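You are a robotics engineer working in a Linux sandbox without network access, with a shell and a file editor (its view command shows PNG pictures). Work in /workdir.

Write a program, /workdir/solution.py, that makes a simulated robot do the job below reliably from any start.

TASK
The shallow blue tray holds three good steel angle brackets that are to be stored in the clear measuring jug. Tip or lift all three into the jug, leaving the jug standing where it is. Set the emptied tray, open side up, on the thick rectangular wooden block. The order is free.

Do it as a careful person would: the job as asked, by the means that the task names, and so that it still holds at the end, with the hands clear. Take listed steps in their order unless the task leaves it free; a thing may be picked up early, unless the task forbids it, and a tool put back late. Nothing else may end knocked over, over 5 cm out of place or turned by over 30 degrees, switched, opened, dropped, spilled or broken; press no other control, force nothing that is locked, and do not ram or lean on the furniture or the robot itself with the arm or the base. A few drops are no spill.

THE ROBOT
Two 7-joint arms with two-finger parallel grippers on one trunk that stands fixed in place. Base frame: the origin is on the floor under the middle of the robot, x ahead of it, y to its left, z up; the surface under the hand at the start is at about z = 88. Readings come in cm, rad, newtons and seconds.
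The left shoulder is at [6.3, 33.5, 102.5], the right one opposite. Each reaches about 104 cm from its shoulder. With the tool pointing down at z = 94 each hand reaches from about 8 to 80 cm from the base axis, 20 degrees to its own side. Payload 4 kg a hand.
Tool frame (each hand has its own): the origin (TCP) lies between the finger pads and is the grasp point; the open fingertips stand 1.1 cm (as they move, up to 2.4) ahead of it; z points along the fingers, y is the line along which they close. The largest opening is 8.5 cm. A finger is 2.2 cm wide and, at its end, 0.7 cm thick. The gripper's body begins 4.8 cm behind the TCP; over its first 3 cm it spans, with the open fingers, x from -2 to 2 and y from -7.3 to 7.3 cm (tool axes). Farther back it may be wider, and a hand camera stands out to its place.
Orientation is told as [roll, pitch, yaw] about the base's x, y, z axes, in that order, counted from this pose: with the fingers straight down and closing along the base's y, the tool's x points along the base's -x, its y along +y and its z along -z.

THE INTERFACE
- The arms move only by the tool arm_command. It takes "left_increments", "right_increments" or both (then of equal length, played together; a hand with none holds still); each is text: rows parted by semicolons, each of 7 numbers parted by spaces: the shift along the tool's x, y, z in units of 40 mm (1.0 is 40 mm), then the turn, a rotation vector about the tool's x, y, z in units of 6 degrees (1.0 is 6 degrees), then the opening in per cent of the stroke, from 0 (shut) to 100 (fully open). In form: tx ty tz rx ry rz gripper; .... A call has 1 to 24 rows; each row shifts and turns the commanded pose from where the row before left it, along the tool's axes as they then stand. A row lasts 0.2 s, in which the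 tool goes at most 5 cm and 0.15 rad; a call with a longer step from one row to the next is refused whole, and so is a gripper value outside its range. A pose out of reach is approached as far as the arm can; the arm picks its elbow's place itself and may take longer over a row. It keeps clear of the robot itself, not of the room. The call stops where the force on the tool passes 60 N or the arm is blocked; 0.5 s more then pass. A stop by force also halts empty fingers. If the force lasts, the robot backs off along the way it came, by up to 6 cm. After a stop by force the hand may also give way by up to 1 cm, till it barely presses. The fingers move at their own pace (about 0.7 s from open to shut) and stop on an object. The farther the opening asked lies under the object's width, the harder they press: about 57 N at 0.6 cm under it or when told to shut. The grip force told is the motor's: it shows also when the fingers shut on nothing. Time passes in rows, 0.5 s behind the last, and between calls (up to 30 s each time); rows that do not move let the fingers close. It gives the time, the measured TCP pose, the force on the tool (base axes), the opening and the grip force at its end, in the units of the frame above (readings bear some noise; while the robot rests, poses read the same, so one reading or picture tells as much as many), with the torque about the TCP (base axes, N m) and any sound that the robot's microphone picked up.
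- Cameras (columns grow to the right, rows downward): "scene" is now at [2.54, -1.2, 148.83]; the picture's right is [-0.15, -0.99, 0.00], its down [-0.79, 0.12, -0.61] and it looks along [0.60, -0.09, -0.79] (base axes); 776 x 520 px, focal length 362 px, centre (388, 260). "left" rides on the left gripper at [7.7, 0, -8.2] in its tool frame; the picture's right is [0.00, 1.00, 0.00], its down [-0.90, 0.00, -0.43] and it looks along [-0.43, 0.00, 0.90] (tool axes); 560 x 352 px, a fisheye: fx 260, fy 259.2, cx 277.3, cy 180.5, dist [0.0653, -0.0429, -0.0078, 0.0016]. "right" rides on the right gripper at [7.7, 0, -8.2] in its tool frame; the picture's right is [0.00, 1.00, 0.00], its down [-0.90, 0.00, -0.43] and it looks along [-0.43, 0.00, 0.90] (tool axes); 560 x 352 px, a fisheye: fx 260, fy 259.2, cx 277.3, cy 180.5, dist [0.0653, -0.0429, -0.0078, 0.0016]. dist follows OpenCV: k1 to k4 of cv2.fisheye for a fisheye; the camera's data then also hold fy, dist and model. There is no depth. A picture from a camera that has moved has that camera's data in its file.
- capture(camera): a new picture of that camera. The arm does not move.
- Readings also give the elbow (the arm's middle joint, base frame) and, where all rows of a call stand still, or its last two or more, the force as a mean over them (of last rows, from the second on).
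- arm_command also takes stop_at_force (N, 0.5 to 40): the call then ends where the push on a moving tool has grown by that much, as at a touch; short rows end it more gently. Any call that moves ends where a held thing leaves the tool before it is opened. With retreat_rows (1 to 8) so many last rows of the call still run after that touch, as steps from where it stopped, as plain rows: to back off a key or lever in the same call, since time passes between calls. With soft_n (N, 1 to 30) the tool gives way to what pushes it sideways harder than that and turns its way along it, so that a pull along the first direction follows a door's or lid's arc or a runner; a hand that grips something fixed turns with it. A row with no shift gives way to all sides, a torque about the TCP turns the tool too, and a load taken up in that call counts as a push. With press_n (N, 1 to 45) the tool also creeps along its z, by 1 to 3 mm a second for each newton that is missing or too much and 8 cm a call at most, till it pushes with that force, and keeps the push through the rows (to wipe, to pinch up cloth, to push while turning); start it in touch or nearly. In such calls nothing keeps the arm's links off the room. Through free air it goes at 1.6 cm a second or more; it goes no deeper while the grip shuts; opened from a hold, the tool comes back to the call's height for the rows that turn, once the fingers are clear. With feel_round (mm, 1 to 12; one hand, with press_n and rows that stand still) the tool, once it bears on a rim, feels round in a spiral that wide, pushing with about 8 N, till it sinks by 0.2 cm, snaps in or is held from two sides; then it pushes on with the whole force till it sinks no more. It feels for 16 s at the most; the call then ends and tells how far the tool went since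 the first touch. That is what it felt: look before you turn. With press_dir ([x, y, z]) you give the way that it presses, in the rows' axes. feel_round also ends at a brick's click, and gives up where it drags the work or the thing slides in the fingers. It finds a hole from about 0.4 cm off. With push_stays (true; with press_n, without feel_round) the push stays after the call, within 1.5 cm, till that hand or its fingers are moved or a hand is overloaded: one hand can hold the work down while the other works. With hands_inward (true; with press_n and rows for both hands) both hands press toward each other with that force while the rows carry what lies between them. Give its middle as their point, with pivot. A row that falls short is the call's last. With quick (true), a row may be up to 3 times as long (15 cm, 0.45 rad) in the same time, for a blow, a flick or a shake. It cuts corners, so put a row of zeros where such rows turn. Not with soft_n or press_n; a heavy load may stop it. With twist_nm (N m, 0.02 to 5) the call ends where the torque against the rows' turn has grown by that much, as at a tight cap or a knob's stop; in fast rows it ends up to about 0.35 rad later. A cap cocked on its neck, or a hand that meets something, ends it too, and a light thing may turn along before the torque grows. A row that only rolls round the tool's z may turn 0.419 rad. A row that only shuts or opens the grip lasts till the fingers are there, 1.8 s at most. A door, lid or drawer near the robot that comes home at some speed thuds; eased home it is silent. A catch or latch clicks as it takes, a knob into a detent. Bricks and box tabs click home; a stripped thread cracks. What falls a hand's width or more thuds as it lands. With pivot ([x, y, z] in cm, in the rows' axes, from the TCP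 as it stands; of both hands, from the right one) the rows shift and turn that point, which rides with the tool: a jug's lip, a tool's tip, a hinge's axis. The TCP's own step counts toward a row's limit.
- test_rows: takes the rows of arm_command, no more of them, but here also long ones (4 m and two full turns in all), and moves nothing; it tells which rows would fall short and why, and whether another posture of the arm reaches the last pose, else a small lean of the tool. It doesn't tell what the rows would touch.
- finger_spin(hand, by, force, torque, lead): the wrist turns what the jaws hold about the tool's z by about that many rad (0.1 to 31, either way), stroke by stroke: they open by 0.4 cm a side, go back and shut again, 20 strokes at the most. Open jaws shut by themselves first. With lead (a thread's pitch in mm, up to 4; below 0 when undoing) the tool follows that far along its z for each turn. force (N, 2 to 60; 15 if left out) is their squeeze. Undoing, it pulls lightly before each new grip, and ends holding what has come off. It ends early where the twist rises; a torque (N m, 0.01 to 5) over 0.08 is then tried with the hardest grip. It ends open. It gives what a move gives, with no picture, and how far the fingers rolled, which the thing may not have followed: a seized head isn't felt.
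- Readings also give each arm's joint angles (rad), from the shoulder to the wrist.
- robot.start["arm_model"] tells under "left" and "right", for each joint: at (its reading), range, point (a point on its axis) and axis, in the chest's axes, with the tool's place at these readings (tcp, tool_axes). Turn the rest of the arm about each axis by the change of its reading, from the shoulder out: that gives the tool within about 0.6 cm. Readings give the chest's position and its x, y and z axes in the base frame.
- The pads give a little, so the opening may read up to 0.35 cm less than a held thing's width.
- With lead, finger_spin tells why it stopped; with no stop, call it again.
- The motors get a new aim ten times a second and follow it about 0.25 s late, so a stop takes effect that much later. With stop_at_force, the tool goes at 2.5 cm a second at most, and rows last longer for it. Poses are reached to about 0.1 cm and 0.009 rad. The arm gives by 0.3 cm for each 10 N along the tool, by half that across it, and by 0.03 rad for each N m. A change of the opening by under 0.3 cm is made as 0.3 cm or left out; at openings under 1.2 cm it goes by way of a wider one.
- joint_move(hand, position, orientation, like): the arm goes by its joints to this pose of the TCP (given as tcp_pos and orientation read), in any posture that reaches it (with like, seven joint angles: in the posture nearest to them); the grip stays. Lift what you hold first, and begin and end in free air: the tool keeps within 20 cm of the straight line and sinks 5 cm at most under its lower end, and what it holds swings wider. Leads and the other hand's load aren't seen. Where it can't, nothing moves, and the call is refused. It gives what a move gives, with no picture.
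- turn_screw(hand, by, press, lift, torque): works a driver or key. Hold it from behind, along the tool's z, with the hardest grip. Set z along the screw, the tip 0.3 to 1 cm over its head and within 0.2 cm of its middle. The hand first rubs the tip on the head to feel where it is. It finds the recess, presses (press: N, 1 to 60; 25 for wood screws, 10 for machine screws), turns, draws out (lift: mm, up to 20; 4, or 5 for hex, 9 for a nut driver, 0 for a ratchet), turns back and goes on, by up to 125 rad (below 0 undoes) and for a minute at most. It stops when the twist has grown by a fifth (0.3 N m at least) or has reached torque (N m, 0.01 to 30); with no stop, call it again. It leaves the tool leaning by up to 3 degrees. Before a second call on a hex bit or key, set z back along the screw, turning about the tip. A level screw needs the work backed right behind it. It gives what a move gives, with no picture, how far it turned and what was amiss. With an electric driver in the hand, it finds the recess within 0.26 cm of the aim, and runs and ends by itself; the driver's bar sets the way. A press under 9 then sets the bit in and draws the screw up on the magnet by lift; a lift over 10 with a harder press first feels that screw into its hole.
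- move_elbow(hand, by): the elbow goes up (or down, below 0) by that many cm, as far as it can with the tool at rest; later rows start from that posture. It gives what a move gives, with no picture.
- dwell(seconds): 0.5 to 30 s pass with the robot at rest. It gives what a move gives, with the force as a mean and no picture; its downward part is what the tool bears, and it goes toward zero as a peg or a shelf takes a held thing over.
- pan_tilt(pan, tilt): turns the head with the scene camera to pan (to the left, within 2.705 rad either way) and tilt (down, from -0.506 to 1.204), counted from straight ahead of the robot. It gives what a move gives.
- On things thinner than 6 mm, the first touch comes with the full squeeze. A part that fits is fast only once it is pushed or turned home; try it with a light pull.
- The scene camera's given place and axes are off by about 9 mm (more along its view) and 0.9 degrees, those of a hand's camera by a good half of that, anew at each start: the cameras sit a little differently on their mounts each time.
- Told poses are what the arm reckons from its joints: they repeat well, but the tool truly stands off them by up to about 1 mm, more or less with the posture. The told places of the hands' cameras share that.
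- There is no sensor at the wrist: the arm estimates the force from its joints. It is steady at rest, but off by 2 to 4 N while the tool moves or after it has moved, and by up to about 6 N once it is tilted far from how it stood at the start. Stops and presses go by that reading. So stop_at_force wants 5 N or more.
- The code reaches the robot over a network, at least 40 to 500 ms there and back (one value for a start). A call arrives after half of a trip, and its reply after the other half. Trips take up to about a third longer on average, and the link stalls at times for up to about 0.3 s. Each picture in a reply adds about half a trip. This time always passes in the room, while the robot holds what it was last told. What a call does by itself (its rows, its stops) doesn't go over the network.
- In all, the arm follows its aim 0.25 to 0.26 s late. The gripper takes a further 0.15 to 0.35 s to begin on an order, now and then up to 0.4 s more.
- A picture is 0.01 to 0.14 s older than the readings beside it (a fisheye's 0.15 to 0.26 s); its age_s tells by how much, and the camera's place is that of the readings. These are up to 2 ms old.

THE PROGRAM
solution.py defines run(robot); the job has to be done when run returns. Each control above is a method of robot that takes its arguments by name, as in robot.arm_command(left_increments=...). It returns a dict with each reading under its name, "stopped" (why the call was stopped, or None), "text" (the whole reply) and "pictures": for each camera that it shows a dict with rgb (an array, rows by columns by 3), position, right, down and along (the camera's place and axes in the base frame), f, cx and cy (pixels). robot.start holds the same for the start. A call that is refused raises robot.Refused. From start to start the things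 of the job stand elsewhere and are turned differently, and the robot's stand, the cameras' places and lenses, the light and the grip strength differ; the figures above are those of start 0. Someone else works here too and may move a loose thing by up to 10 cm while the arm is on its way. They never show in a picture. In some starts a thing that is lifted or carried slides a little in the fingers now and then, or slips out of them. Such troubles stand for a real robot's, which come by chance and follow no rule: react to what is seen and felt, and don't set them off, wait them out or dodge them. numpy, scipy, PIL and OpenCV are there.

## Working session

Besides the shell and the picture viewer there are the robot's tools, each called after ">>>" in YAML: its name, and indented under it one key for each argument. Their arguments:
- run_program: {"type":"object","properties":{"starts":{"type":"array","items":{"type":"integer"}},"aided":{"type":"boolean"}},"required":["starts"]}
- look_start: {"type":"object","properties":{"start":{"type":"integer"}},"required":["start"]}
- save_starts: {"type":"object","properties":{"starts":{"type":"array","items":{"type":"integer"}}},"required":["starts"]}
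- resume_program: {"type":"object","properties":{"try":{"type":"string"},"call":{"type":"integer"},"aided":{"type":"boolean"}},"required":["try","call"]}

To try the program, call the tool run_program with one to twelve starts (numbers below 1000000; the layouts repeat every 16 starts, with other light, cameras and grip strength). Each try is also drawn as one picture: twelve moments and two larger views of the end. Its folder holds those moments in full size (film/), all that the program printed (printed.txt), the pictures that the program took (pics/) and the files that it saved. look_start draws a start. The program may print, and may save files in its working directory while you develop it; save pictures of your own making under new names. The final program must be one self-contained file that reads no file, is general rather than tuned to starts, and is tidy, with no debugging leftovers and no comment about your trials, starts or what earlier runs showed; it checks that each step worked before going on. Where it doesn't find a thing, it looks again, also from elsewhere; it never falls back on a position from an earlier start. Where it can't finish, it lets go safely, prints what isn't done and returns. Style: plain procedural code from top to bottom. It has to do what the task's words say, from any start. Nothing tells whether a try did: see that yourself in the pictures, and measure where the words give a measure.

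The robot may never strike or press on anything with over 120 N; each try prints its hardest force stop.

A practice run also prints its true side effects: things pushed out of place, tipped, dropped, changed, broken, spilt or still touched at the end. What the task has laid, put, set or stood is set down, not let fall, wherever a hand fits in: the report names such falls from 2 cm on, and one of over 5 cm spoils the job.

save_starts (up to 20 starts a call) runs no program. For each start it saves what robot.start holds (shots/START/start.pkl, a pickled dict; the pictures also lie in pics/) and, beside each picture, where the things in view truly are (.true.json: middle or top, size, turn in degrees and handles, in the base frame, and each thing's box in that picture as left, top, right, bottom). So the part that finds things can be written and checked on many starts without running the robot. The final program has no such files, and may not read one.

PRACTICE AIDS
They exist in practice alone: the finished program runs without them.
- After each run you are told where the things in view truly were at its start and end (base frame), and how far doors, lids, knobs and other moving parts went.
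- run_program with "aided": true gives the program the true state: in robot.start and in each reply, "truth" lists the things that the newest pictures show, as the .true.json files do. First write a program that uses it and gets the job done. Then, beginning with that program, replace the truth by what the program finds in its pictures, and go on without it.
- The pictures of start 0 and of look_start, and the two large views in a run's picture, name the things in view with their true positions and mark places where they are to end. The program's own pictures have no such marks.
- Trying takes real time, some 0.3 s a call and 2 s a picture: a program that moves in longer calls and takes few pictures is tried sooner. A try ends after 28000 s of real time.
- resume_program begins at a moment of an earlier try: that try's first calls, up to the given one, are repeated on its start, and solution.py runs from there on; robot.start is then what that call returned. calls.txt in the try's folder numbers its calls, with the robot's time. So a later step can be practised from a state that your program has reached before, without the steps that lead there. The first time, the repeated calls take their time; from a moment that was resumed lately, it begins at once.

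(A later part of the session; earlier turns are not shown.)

View /workdir/view/g0.png

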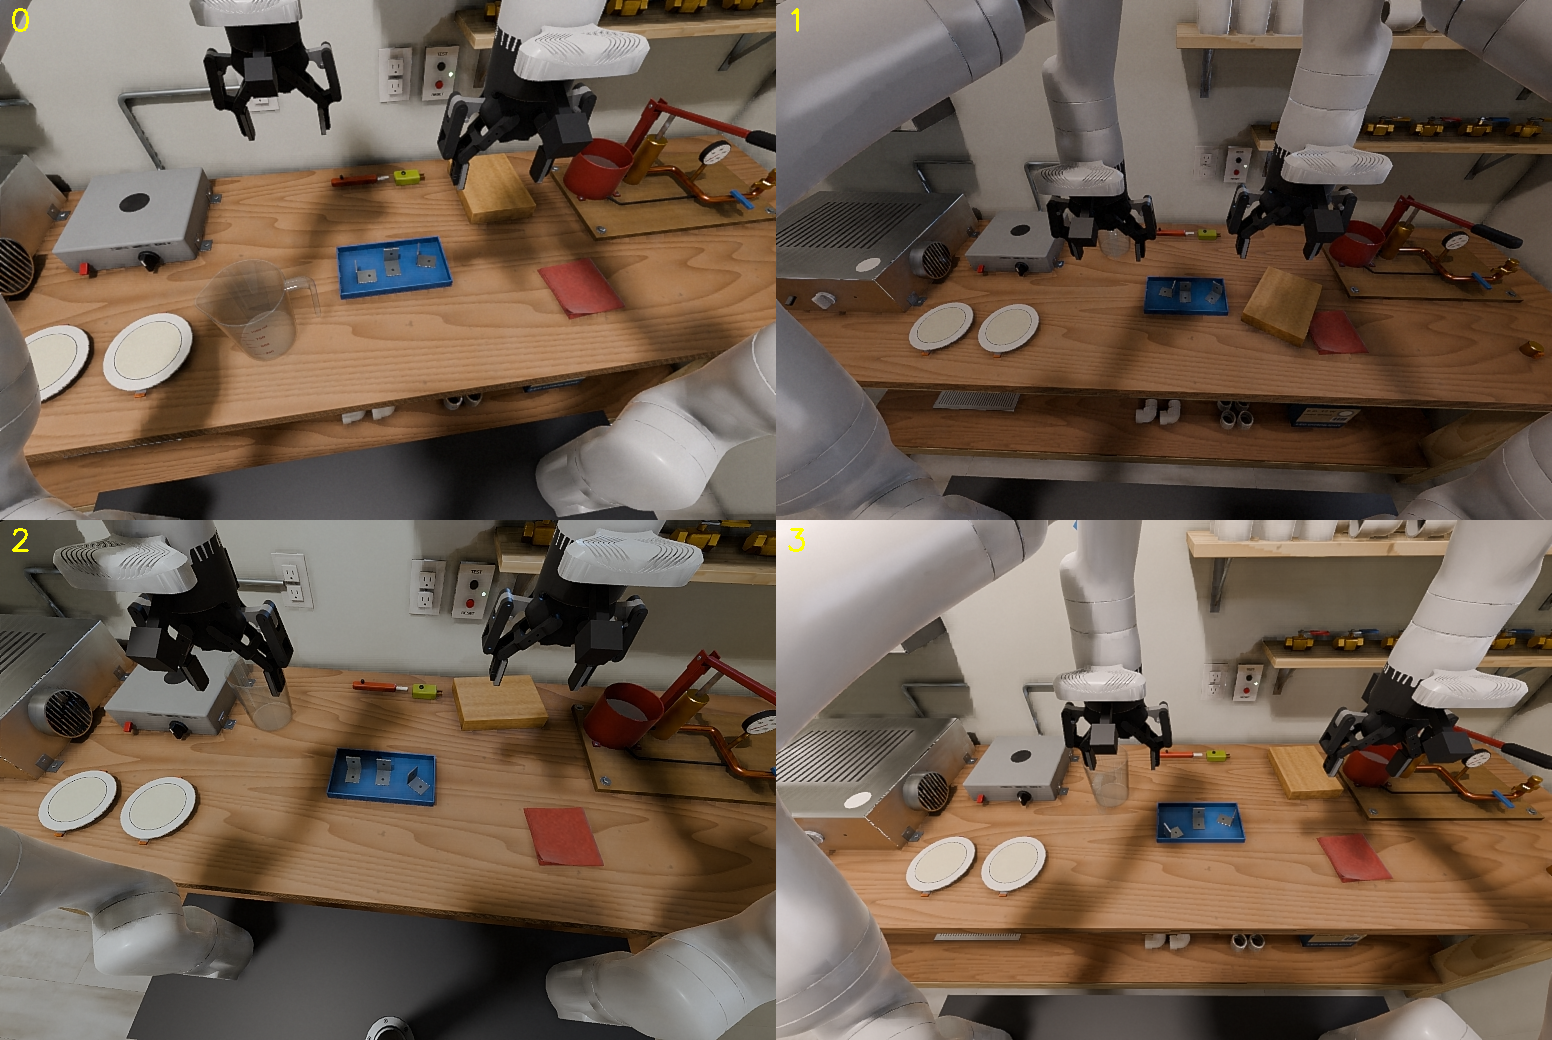

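View /workdir/view/g1.png

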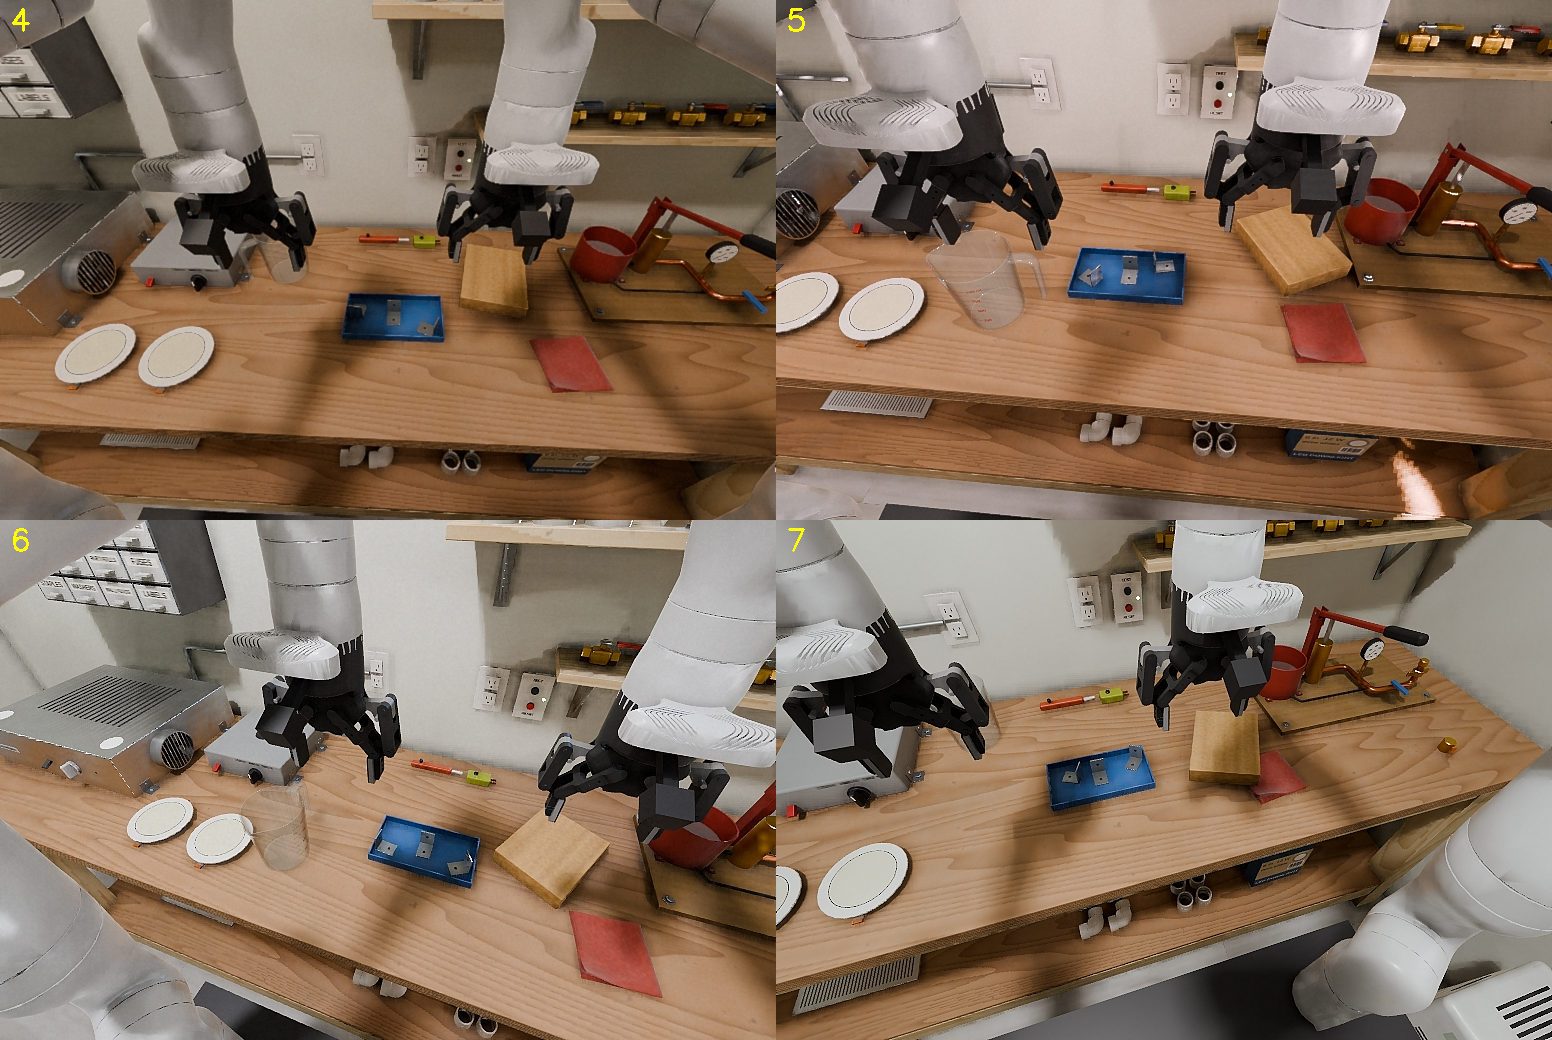

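View /workdir/view/g2.png

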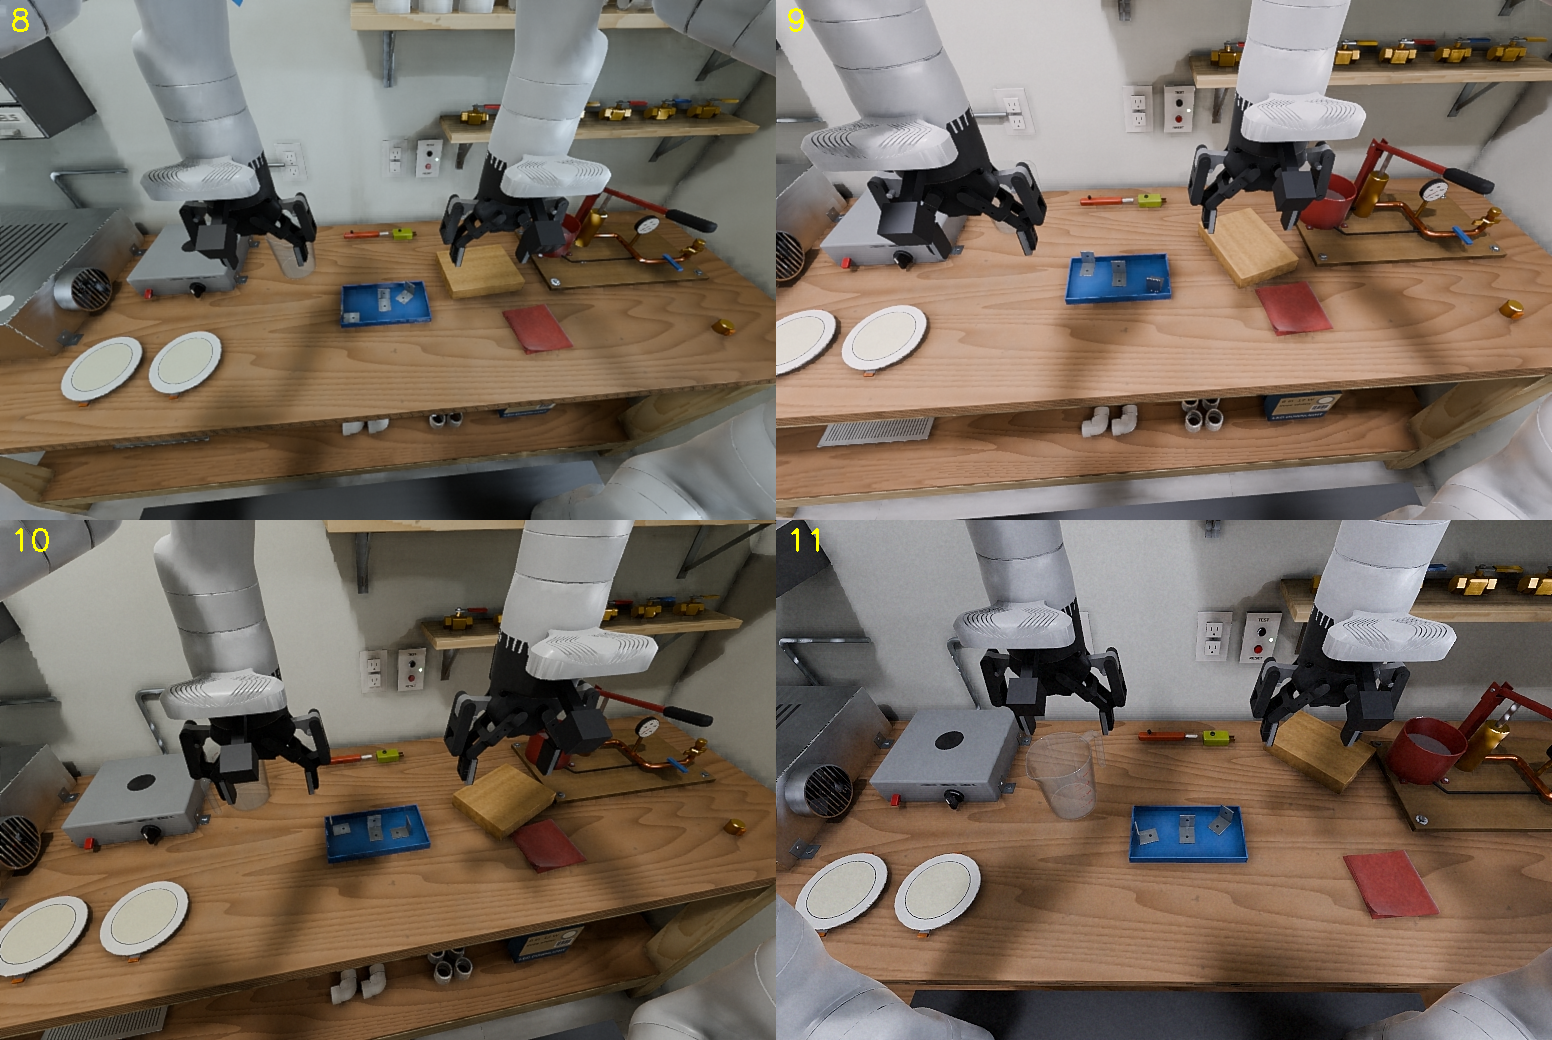

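View /workdir/view/g3.png

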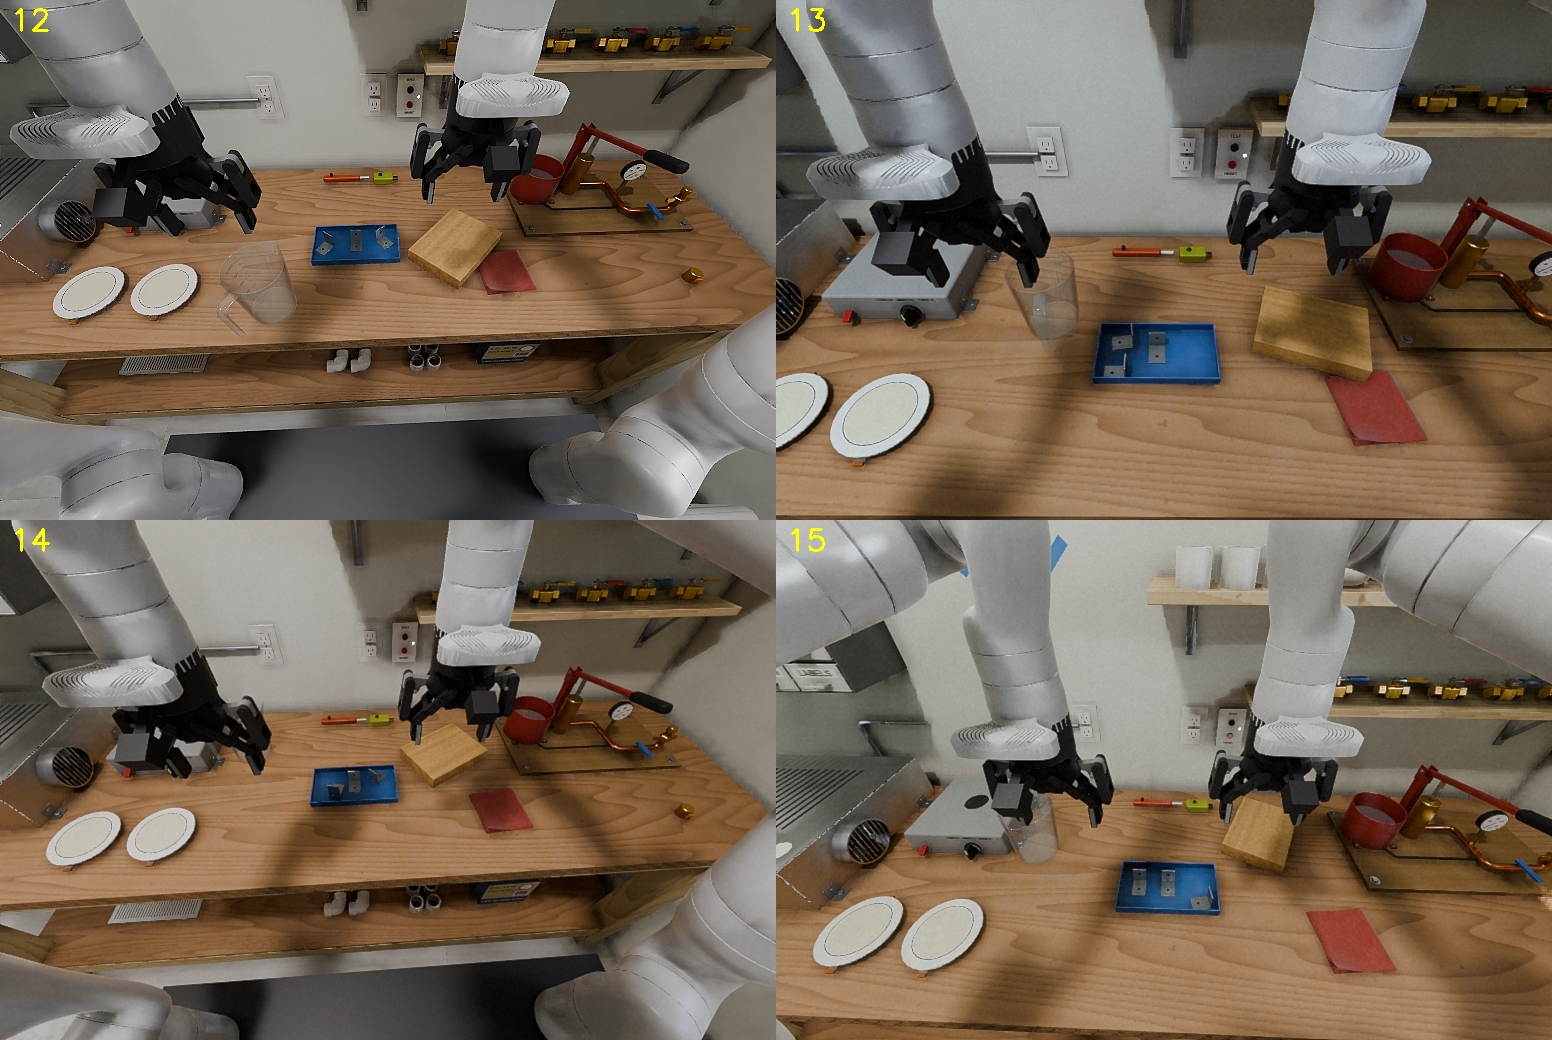

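```bash
cd /workdir; python3 -c "
import pickle, numpy as np, cv2
for g in range(2):
    ims=[]
    for s in range(8*g,8*g+8):
        d=pickle.load(open(f'shots/{s}/start.pkl','rb'))
        im=d['pictures']['left']['rgb'][:,:,::-1].copy()
        cv2.putText(im,str(s),(10,30),0,1,(0,255,255),2)
        ims.append(im)
    ims.append(d['pictures']['right']['rgb'][:,:,::-1])
    cv2.imwrite(f'view/h{g}.png',np.vstack([np.hstack(ims[:3]),np.hstack(ims[3:6]),np.hstack(ims[6:])]))
d=pickle.load(open(f'shots/5/start.pkl','rb'))
im=d['pictures']['scene']['rgb'][:,:,::-1]
cv2.imwrite('view/z.png',cv2.resize(im[200:350,130:430],None,fx=4.5,fy=4.5,interpolation=cv2.INTER_CUBIC))
"
```

```text
(no output)
```

View /workdir/view/h0.png

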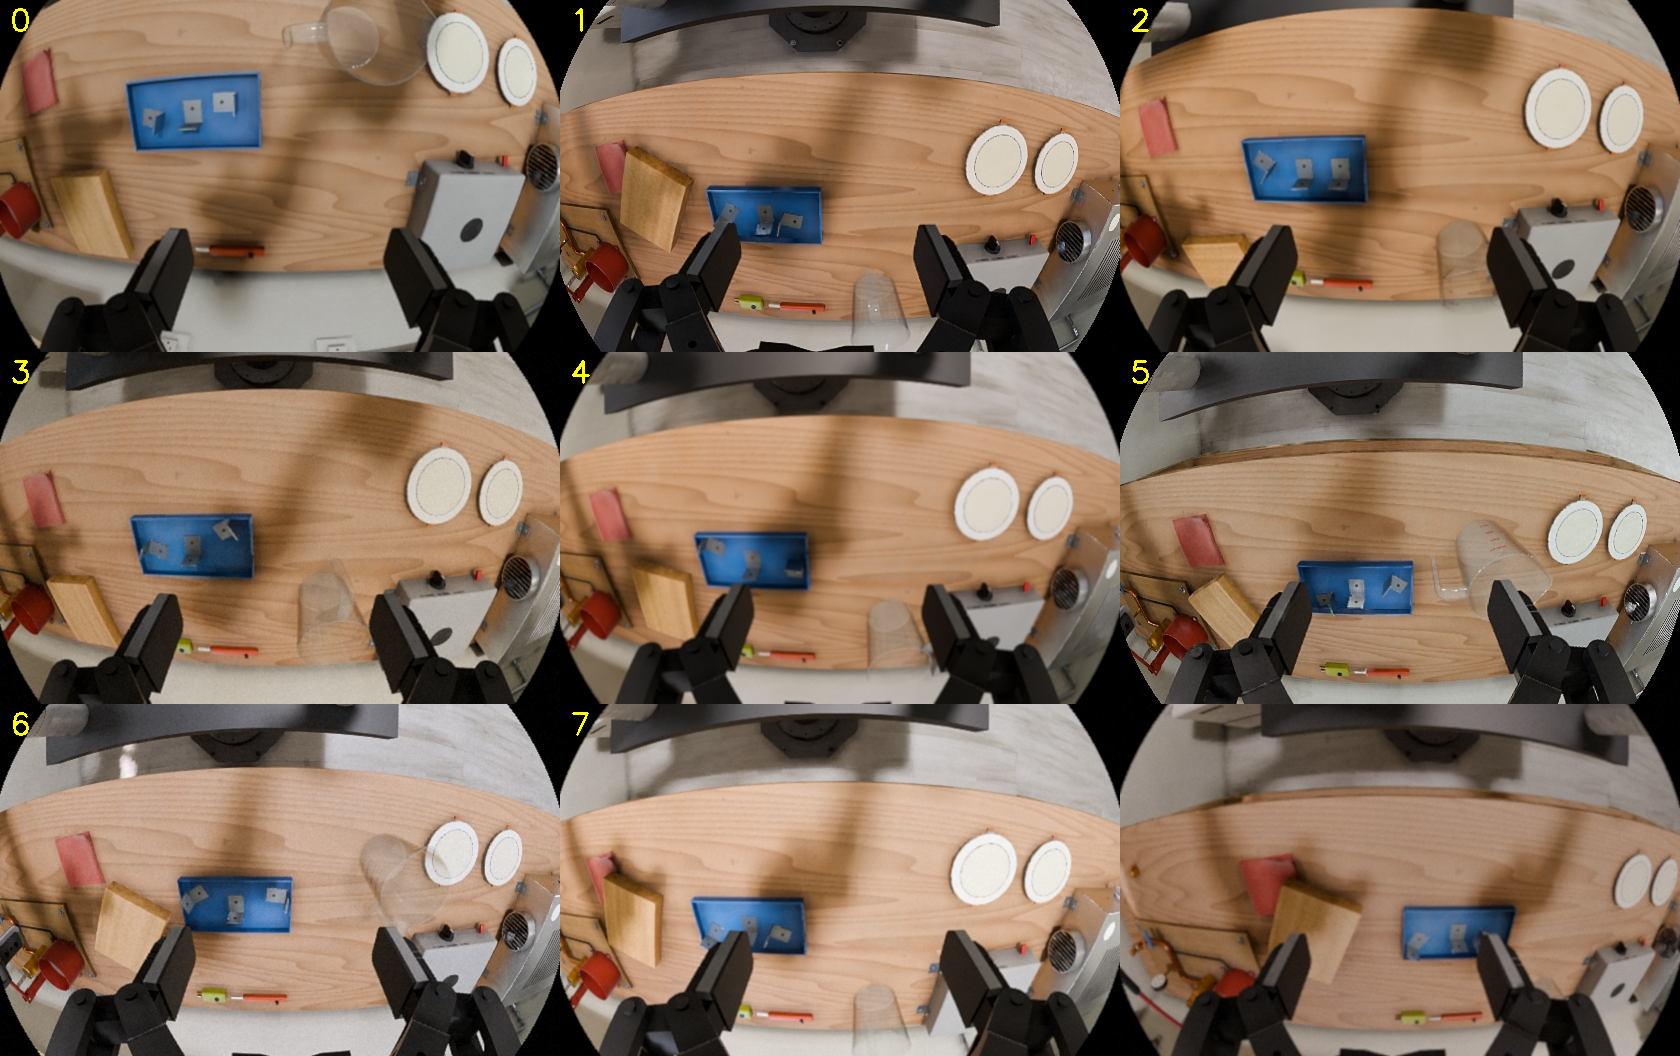

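View /workdir/view/z.png

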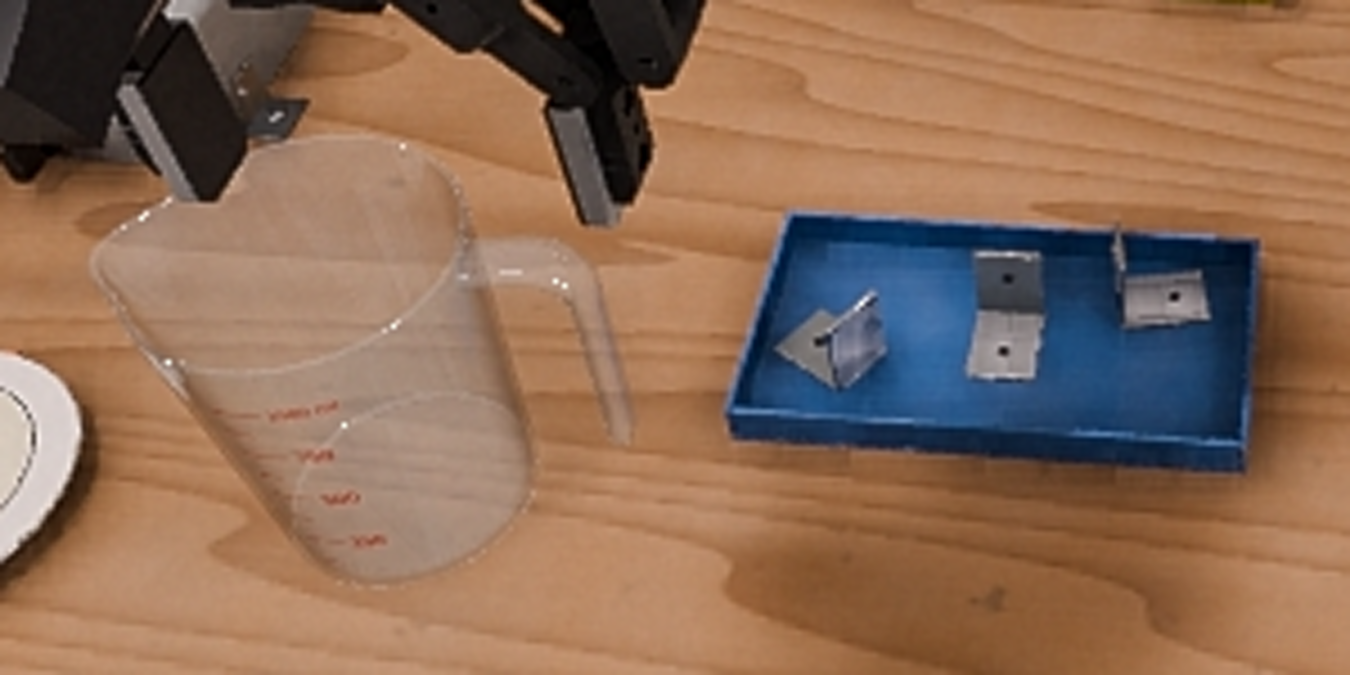

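```bash
mkdir -p /workdir/dev; cd /workdir; cat > dev/base.py <<'EOF'
import numpy as np, cv2, pickle, time
from scipy.spatial.transform import Rotation as Rot
R0 = np.diag([-1.0, 1.0, -1.0])
def pose_of(r, hand):
    return np.array(r[hand+'_tcp_pos'], float), Rot.from_euler('xyz', r[hand+'_orientation']).as_matrix() @ R0
def ori(yaw=0, lean=0, head=0):
    ax = np.array([np.sin(head), -np.cos(head), 0])
    return Rot.from_rotvec(ax*lean).as_matrix() @ Rot.from_euler('z', yaw).as_matrix() @ R0
def rows_between(p, R, p1, R1, grip, step=4.0, turn=0.13):
    w = Rot.from_matrix(R.T @ R1).as_rotvec()
    n = int(max(1, np.ceil(np.linalg.norm(p1-p)/step), np.ceil(np.linalg.norm(w)/turn)))
    rows = []
    for i in range(n):
        Ri = R @ Rot.from_rotvec(w*i/n).as_matrix()
        rows.append(np.r_[Ri.T @ (p1-p)/n/4.0, np.degrees(w/n)/6, grip])
    return rows
def text(rows):
    return '; '.join(' '.join('%.4f' % v for v in r) for r in rows)
class S: pass
def go(robot, hand, p1, R1, grip=100, step=4.0, **kw):
    p, R = pose_of(S.r, hand)
    rows = rows_between(p, R, np.array(p1, float), R1, grip, step)
    for i in range(0, len(rows), 24):
        S.r = robot.arm_command(**{hand+'_increments': text(rows[i:i+24])}, **kw)
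        if S.r['stopped']: print('STOPPED', S.r['stopped']); break
    q, Q = pose_of(S.r, hand)
    print(hand, 'to', np.round(p1, 2), 'err', np.round(q-p1, 2), np.round(Rot.from_matrix(Q@R1.T).as_rotvec(), 3), 'q', S.r[hand+'_joint angles'], 'elb', S.r[hand+'_elbow'], 'F', S.r[hand+'_wrist_force'], 'w', S.r[hand+'_width'], 't', S.r['clock'], list(S.r['pictures']))
    return S.r
EOF
cat dev/base.py > solution.py; cat >> solution.py <<'EOF'
def run(robot):
    S.r = robot.start
    print([m for m in dir(robot) if not m.startswith('_')])
    t0 = time.time()
    r = go(robot, 'right', [28, -45, 122], ori())
    print(r['text']); print(r.keys()); print(time.time()-t0)
    r = go(robot, 'left', [28, 45, 122], ori())
    r = robot.pan_tilt(pan=0.0, tilt=0.85); print(r['text'], list(r['pictures']))
    r = robot.capture(camera='scene'); print(r['text'], r.keys())
    r = robot.test_rows(left_increments='-15 0 0 0 0 0 100'); print(r)
    r = robot.test_rows(left_increments='-2 0 0 0 0 0 100; 0 0 0 0 0 15 100'); print(r)
    r = robot.test_rows(left_increments='-2 0 0 0 0 0 100; 0 0 0 0 0 -15 100'); print(r)
    # side view of the left hand by the right camera
    go(robot, 'left', [38, 12, 112], ori())
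    for g in (100, 30, 15, 0):
        r = go(robot, 'left', [38, 12, 112], ori(), g)
        print(r['text'])
        robot.capture(camera='scene')
        robot.capture(camera='left')
    go(robot, 'left', [38, 12, 112], ori(np.pi/2), 0)
    robot.capture(camera='scene')
    go(robot, 'left', [38, 12, 112], ori(np.pi*0.99), 0)
    robot.capture(camera='scene')
    print(time.time()-t0)
EOF
```

```text
(no output)
```

>>> run_program:
  starts: [2]
  aided: true

```text
start 2: the program ran to its end; ended at 23 s after 24 calls; force stops 0; side effects: none; picture: runs/002_start2/film.png
truly, at the start (base frame, cm): angle bracket middle [39.7, -1.7, 90.3], turned -128.0 degrees; measuring jug middle [57.4, 36.1, 95.2], turned 52.0 degrees; angle bracket middle [41.0, 6.0, 90.3], turned 180.0 degrees; angle bracket middle [41.0, 12.5, 90.3], turned 180.0 degrees; hinge tray middle [41.0, 6.0, 89.0], turned -90.0 degrees; butcher block sample middle [65.3, -20.0, 89.9], turned 99.0 degrees; red ball valve middle [70.9, -19.0, 123.5], turned -96.0 degrees; red shop rag middle [31.0, -30.0, 88.3], its own corners [[36.5, -23.4, 88.1], [35.9, -23.3, 88.3], [35.9, -23.7, 88.4], [36.4, -24.0, 88.6]], 27% lying open; blue ball valve lever middle [71.2, -35.0, 126.2], turned to -0.0 degrees (shut 90.0, open 0.0); ground fault test button middle [76.3, -10.0, 112.0], slid to -0.0 (shut 0.0, open 0.4); spare wafer downlight middle [29.0, 50.0, 88.8], turned 180.0 degrees; ground fault reset button middle [76.3, -10.0, 108.0], slid to -0.0 (shut 0.0, open 0.4)
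truly, at the end (base frame, cm): angle bracket middle [39.7, -1.7, 90.3], turned -128.0 degrees; measuring jug middle [57.4, 36.1, 95.2], turned 52.0 degrees; angle bracket middle [41.0, 6.0, 90.3], turned 180.0 degrees; angle bracket middle [41.0, 12.5, 90.3], turned 180.0 degrees; hinge tray middle [41.0, 6.0, 89.0], turned -90.0 degrees; butcher block sample middle [65.3, -20.0, 89.9], turned 99.0 degrees; test pump lever middle [45.4, -57.0, 111.3], turned to -0.0 degrees (shut 0.0, open 32.0); red shop rag middle [31.0, -30.0, 88.3], its own corners [[36.5, -23.4, 88.1], [35.9, -23.3, 88.3], [35.9, -23.7, 88.4], [36.4, -24.0, 88.6]], 27% lying open; test pump piston middle [59.0, -57.0, 102.5], slid to 0.0 (shut 0.0, open 3.0); voltage pen middle [69.0, 9.7, 88.9], turned -90.0 degrees; plug-in outlet tester middle [68.0, -1.9, 89.2], turned 180.0 degrees; yellow ball valve middle [70.9, -44.0, 123.5], turned -94.0 degrees; yellow ball valve lever middle [70.6, -47.5, 126.2], turned to -0.0 degrees (shut 90.0, open 0.0); test pump bleed valve middle [44.9, -73.0, 93.4], turned to 0.0 degrees (shut 0.0, open 90.0); push-fit test cap middle [27.0, -74.0, 89.4], turned 180.0 degrees; test cap release tab middle [25.3, -74.0, 89.4], turned to -0.0 degrees (shut 0.0, open 14.0)
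truly, parts that move: blue ball valve lever turns from 90 (shut) to 0 (open) degrees: -0 at the start, -0 to -0 on the way, -0 at the end; ground fault test button slides from 0 (shut) to 4 (open) mm: -0 at the start, -0 to -0 on the way, -0 at the end; ground fault reset button slides from 0 (shut) to 4 (open) mm: -0 at the start, -0 to -0 on the way, -0 at the end; test pump lever turns from 0 (shut) to 32 (open) degrees: -0 at the start, -0 to -0 on the way, -0 at the end; test pump piston slides from 0 (shut) to 30 (open) mm: 0 at the start, 0 to 0 on the way, 0 at the end; yellow ball valve lever turns from 90 (shut) to 0 (open) degrees: -0 at the start, -0 to -0 on the way, -0 at the end; test pump bleed valve turns from 0 (shut) to 90 (open) degrees: 0 at the start, 0 to 0 on the way, 0 at the end; test cap release tab turns from 0 (shut) to 14 (open) degrees: -0 at the start, -0 to -0 on the way, -0 at the end
t the tool's z of: [0.349, -6.283]
chest position: [-0.02, 0.0, 102.47]
chest axes: [[1.0, 0.0, 0.0], [0.0, 1.0, 0.0], [0.0, 0.0, 1.0]]
head pan, tilt: [0.002, 0.852]
left to [ 38  12 112] err [-0.03 -0.05 -0.02] [ 0.005 -0.002 -0.002] q [1.288, 0.202, 0.895, 1.463, -0.152, 1.553, 2.744] elb [9.2, 24.6, 143.6] F [-0.4, 1.6, 0.8] w 1.23 t 13.9 []
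clock: 13.9
left_tcp_pos: [37.97, 11.95, 111.98]
left_orientation: [0.005, -0.002, -0.002]
left_wrist_force: [-0.4, 1.6, 0.8]
left_ft_torque: [-0.25, 0.14, 0.16]
left_width: 1.23
left_grasp_force: 0.1
left_joint angles: [1.288, 0.202, 0.895, 1.463, -0.152, 1.553, 2.744]
left_elbow: [9.2, 24.6, 143.6]
right_tcp_pos: [28.05, -44.89, 122.02]
right_orientation: [0.0, 0.0, 0.0]
right_wrist_force: [-0.6, -0.5, 1.6]
right_ft_torque: [0.01, -0.07, -0.06]
right_width: 8.52
right_grasp_force: 0.1
right_joint angles: [1.087, -0.414, 0.915, 1.435, 0.349, 1.946, 3.058]
right_elbow: [-0.99, -47.91, 141.2]
left joints allow a turn about the tool's z of: [0.349, -6.283]
chest position: [-0.02, 0.0, 102.47]
chest axes: [[1.0, 0.0, 0.0], [0.0, 1.0, 0.0], [0.0, 0.0, 1.0]]
head pan, tilt: [0.002, 0.852]
left to [ 38  12 112] err [ 0.06  0.02 -0.05] [-0.004 -0.002  0.007] q [1.283, 0.199, 0.897, 1.466, -0.159, 1.548, 2.742] elb [9.19, 24.8, 143.6] F [-0.4, 0.5, 0.5] w 0.0 t 15.6 []
clock: 15.6
left_tcp_pos: [38.06, 12.02, 111.95]
left_orientation: [-0.004, -0.002, 0.007]
left_wrist_force: [-0.4, 0.5, 0.5]
left_ft_torque: [-0.1, 0.07, 0.05]
left_width: 0.0
left_grasp_force: 32.2
left_joint angles: [1.283, 0.199, 0.897, 1.466, -0.159, 1.548, 2.742]
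left_elbow: [9.19, 24.8, 143.6]
right_tcp_pos: [28.05, -44.89, 122.02]
right_orientation: [0.0, 0.0, 0.0]
right_wrist_force: [-0.6, -0.4, 1.6]
right_ft_torque: [0.01, -0.08, -0.07]
right_width: 8.52
right_grasp_force: 0.0
right_joint angles: [1.087, -0.414, 0.915, 1.435, 0.349, 1.946, 3.058]
right_elbow: [-0.99, -47.91, 141.2]
left joints allow a turn about the tool's z of: [0.349, -6.283]
chest position: [-0.02, 0.0, 102.47]
chest axes: [[1.0, 0.0, 0.0], [0.0, 1.0, 0.0], [0.0, 0.0, 1.0]]
head pan, tilt: [0.002, 0.852]
left to [ 38  12 112] err [ 0.01  0.03 -0.02] [-0.002  0.003 -0.004] q [1.47, 0.265, 1.199, 1.468, -0.251, 1.578, 1.29] elb [8.11, 21.51, 142.91] F [1.2, 0.4, -0.9] w 0.0 t 19.1 []
left to [ 38  12 112] err [ 0.05 -0.03 -0.01] [ 0.001 -0.005  0.007] q [1.597, 0.499, 1.663, 1.471, -0.499, 1.696, 0.031] elb [6.69, 12.31, 139.1] F [0.5, 1.6, -0.8] w 0.0 t 22.3 []
41.27359700202942
```

```bash
cd /workdir; ls runs/002_start2 runs/002_start2/pics; cat runs/002_start2/calls.txt | cut -c1-200; grep -v -E "^(left|right)_(tcp|ori|wri|ft|wid|gra|joint|elb)|^chest|^head|^clock" runs/002_start2/printed.txt | cut -c1-900
```

```text
runs/002_start2:
calls.txt
film
film.png
pics
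printed.txt
solution.py

runs/002_start2/pics:
000_left.json
000_left.png
000_right.json
000_right.png
000_scene.json
000_scene.png
005_scene.json
005_scene.png
011_scene.json
011_scene.png
012_left.json
012_left.png
014_scene.json
014_scene.png
015_left.json
015_left.png
017_scene.json
017_scene.png
018_left.json
018_left.png
020_scene.json
020_scene.png
021_left.json
021_left.png
023_scene.json
023_scene.png
025_scene.json
025_scene.png
1 3.5 s arm_command
2 5.3 s arm_command
3 6.5 s pan_tilt
4 6.6 s capture
5 7.0 s test_rows
6 7.1 s test_rows
7 7.2 s test_rows
8 9.7 s arm_command
9 10.5 s arm_command
10 10.6 s capture
11 10.8 s capture
12 12.2 s arm_command
13 12.3 s capture
14 12.5 s capture
15 13.9 s arm_command
16 14.0 s capture
17 14.2 s capture
18 15.6 s arm_command
19 15.7 s capture
20 15.9 s capture
21 19.1 s arm_command
22 19.2 s capture
23 22.3 s arm_command
24 22.5 s capture
['Refused', 'start']
right to [ 28 -45 122] err [0.05 0.11 0.02] [0. 0. 0.] q [1.086, -0.414, 0.915, 1.435, 0.349, 1.948, 3.058] elb [-1.0, -47.9, 141.2] F [-0.4, -0.6, 0.4] w 8.52 t 3.5 []
right joints allow a turn about the tool's z of: [6.283, -0.175]
dict_keys(['stopped', 'text', 'clock', 'left_tcp_pos', 'left_orientation', 'left_wrist_force', 'left_ft_torque', 'left_width', 'left_grasp_force', 'left_joint angles', 'left_elbow', 'right_tcp_pos', 'right_orientation', 'right_wrist_force', 'right_ft_torque', 'right_width', 'right_grasp_force', 'right_joint angles', 'right_elbow', "right joints allow a turn about the tool's z of", 'chest position', 'chest axes', 'head pan, tilt', 'truth', 'pictures'])
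3.8447213172912598
left to [ 28  45 122] err [-0.08  0.08 -0.02] [-0.004  0.002 -0.003] q [1.183, -0.469, 0.909, 1.435, 0.394, 1.979, 2.978] elb [-0.3, 50.49, 140.2] F [0.8, 1.1, -0.9] w 8.52 t 5.3 []
taken dict_keys(['stopped', 'text', 'taken', 'truth', 'pictures'])
{'stopped': None, 'text': 'left hand would fall short: row 1 (row 1: joint 6, 7 at its end (1 is at the shoulder); short by 36.8 cm and 0.0 rad; no clear posture reaches the last pose from here)', 'left hand would fall short': 'row 1 (row 1: joint 6, 7 at its end (1 is at the shoulder); short by 36.8 cm and 0.0 rad; no clear posture reaches the last pose from here)', 'truth': [{'name': 'angle bracket', 'centre': [39.7, -1.7, 90.3], 'size': [4.0, 3.0, 4.0], 'yaw': -128.0, 'tilt': 0, 'foot_top_z': [88.3, 92.3]}, {'name': 'measuring jug', 'centre': [57.4, 36.1, 95.2], 'size': [17.3, 12.0, 14.5], 'yaw': 52.0, 'tilt': 0, 'foot_top_z': [88.0, 102.5], 'handles': [[62.3, 42.5, 96.0]]}, {'name': 'angle bracket', 'centre': [41.0, 6.0, 90.3], 'size': [4.0, 3.0, 4.0], 'yaw': 180.0, 'tilt': 0, 'foot_top_z': [88.3, 92.3]}, {'name': 'angle bracket', 'centre': [41.0, 12.5, 90.3], 'size': [4.0, 3.0, 4.0]
{'stopped': None, 'text': 'left hand would fall short: row 2 (row 2: joint 6, 7 at its end (1 is at the shoulder); short by 0.1 cm and 1.274 rad; another posture of the arm reaches the last pose)', 'left hand would fall short': 'row 2 (row 2: joint 6, 7 at its end (1 is at the shoulder); short by 0.1 cm and 1.274 rad; another posture of the arm reaches the last pose)', 'truth': [{'name': 'angle bracket', 'centre': [39.7, -1.7, 90.3], 'size': [4.0, 3.0, 4.0], 'yaw': -128.0, 'tilt': 0, 'foot_top_z': [88.3, 92.3]}, {'name': 'measuring jug', 'centre': [57.4, 36.1, 95.2], 'size': [17.3, 12.0, 14.5], 'yaw': 52.0, 'tilt': 0, 'foot_top_z':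 [88.0, 102.5], 'handles': [[62.3, 42.5, 96.0]]}, {'name': 'angle bracket', 'centre': [41.0, 6.0, 90.3], 'size': [4.0, 3.0, 4.0], 'yaw': 180.0, 'tilt': 0, 'foot_top_z': [88.3, 92.3]}, {'name': 'angle bracket', 'centre': [41.0, 12.5, 90.3], 'size': [4.0, 3.0, 4.
{'stopped': None, 'text': 'every row is in reach', 'every row is in reach': '', 'truth': [{'name': 'angle bracket', 'centre': [39.7, -1.7, 90.3], 'size': [4.0, 3.0, 4.0], 'yaw': -128.0, 'tilt': 0, 'foot_top_z': [88.3, 92.3]}, {'name': 'measuring jug', 'centre': [57.4, 36.1, 95.2], 'size': [17.3, 12.0, 14.5], 'yaw': 52.0, 'tilt': 0, 'foot_top_z': [88.0, 102.5], 'handles': [[62.3, 42.5, 96.0]]}, {'name': 'angle bracket', 'centre': [41.0, 6.0, 90.3], 'size': [4.0, 3.0, 4.0], 'yaw': 180.0, 'tilt': 0, 'foot_top_z': [88.3, 92.3]}, {'name': 'angle bracket', 'centre': [41.0, 12.5, 90.3], 'size': [4.0, 3.0, 4.0], 'yaw': 180.0, 'tilt': 0, 'foot_top_z': [88.3, 92.3]}, {'name': 'hinge tray', 'centre': [41.0, 6.0, 89.0], 'size': [22.0, 12.0, 2.0], 'yaw': -90.0, 'tilt': 0, 'foot_top_z': [88.0, 90.0]}, {'name': 'butcher block sample', 'centre': [65.3, -20.0, 89.9], 'size': [20.0, 15.0, 3.8], 'yaw': 99.
left to [ 38  12 112] err [ 0.24  0.06 -0.08] [0.009 0.002 0.007] q [1.243, 0.206, 0.852, 1.454, -0.148, 1.557, 2.733] elb [9.59, 24.62, 143.62] F [0.0, 1.6, -1.1] w 8.52 t 9.7 []
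left to [ 38  12 112] err [-0.03 -0.04 -0.05] [-0.003 -0.009 -0.002] q [1.257, 0.185, 0.846, 1.471, -0.14, 1.538, 2.728] elb [9.3, 25.41, 143.69] F [0.7, 0.6, -0.7] w 8.52 t 10.5 []
left joints allow a turn about the tool's z of: [0.349, -6.283]
left to [ 38  12 112] err [-0.01  0.07  0.08] [-0.003  0.007 -0.002] q [1.278, 0.202, 0.899, 1.459, -0.164, 1.562, 2.758] elb [9.31, 24.61, 143.6] F [-0.3, 1.0, -0.2] w 3.41 t 12.2 []
left joints allow a turn about the tool's z of: [0.349, -6.283]
left to [ 38  12 112] err [-0.03 -0.05 -0.02] [ 0.005 -0.002 -0.002] q [1.288, 0.202, 0.895, 1.463, -0.152, 1.553, 2.744] elb [9.2, 24.6, 143.6] F [-0.4, 1.6, 0.8] w 1.23 t 13.9 []
left joints allow a turn about the tool's z of: [0.349, -6.283]
left to [ 38  12 112] err [ 0.06  0.02 -0.05] [-0.004 -0.002  0.007] q [1.283, 0.199, 0.897, 1.466, -0.159, 1.548, 2.742] elb [9.19, 24.8, 143.6] F [-0.4, 0.5, 0.5] w 0.0 t 15.6 []
left joints allow a turn about the tool's z of: [0.349, -6.283]
left to [ 38  12 112] err [ 0.01  0.03 -0.02] [-0.002  0.003 -0.004] q [1.47, 0.265, 1.199, 1.468, -0.251, 1.578, 1.29] elb [8.11, 21.51, 142.91] F [1.2, 0.4, -0.9] w 0.0 t 19.1 []
left to [ 38  12 112] err [ 0.05 -0.03 -0.01] [ 0.001 -0.005  0.007] q [1.597, 0.499, 1.663, 1.471, -0.499, 1.696, 0.031] elb [6.69, 12.31, 139.1] F [0.5, 1.6, -0.8] w 0.0 t 22.3 []
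41.27359700202942
```

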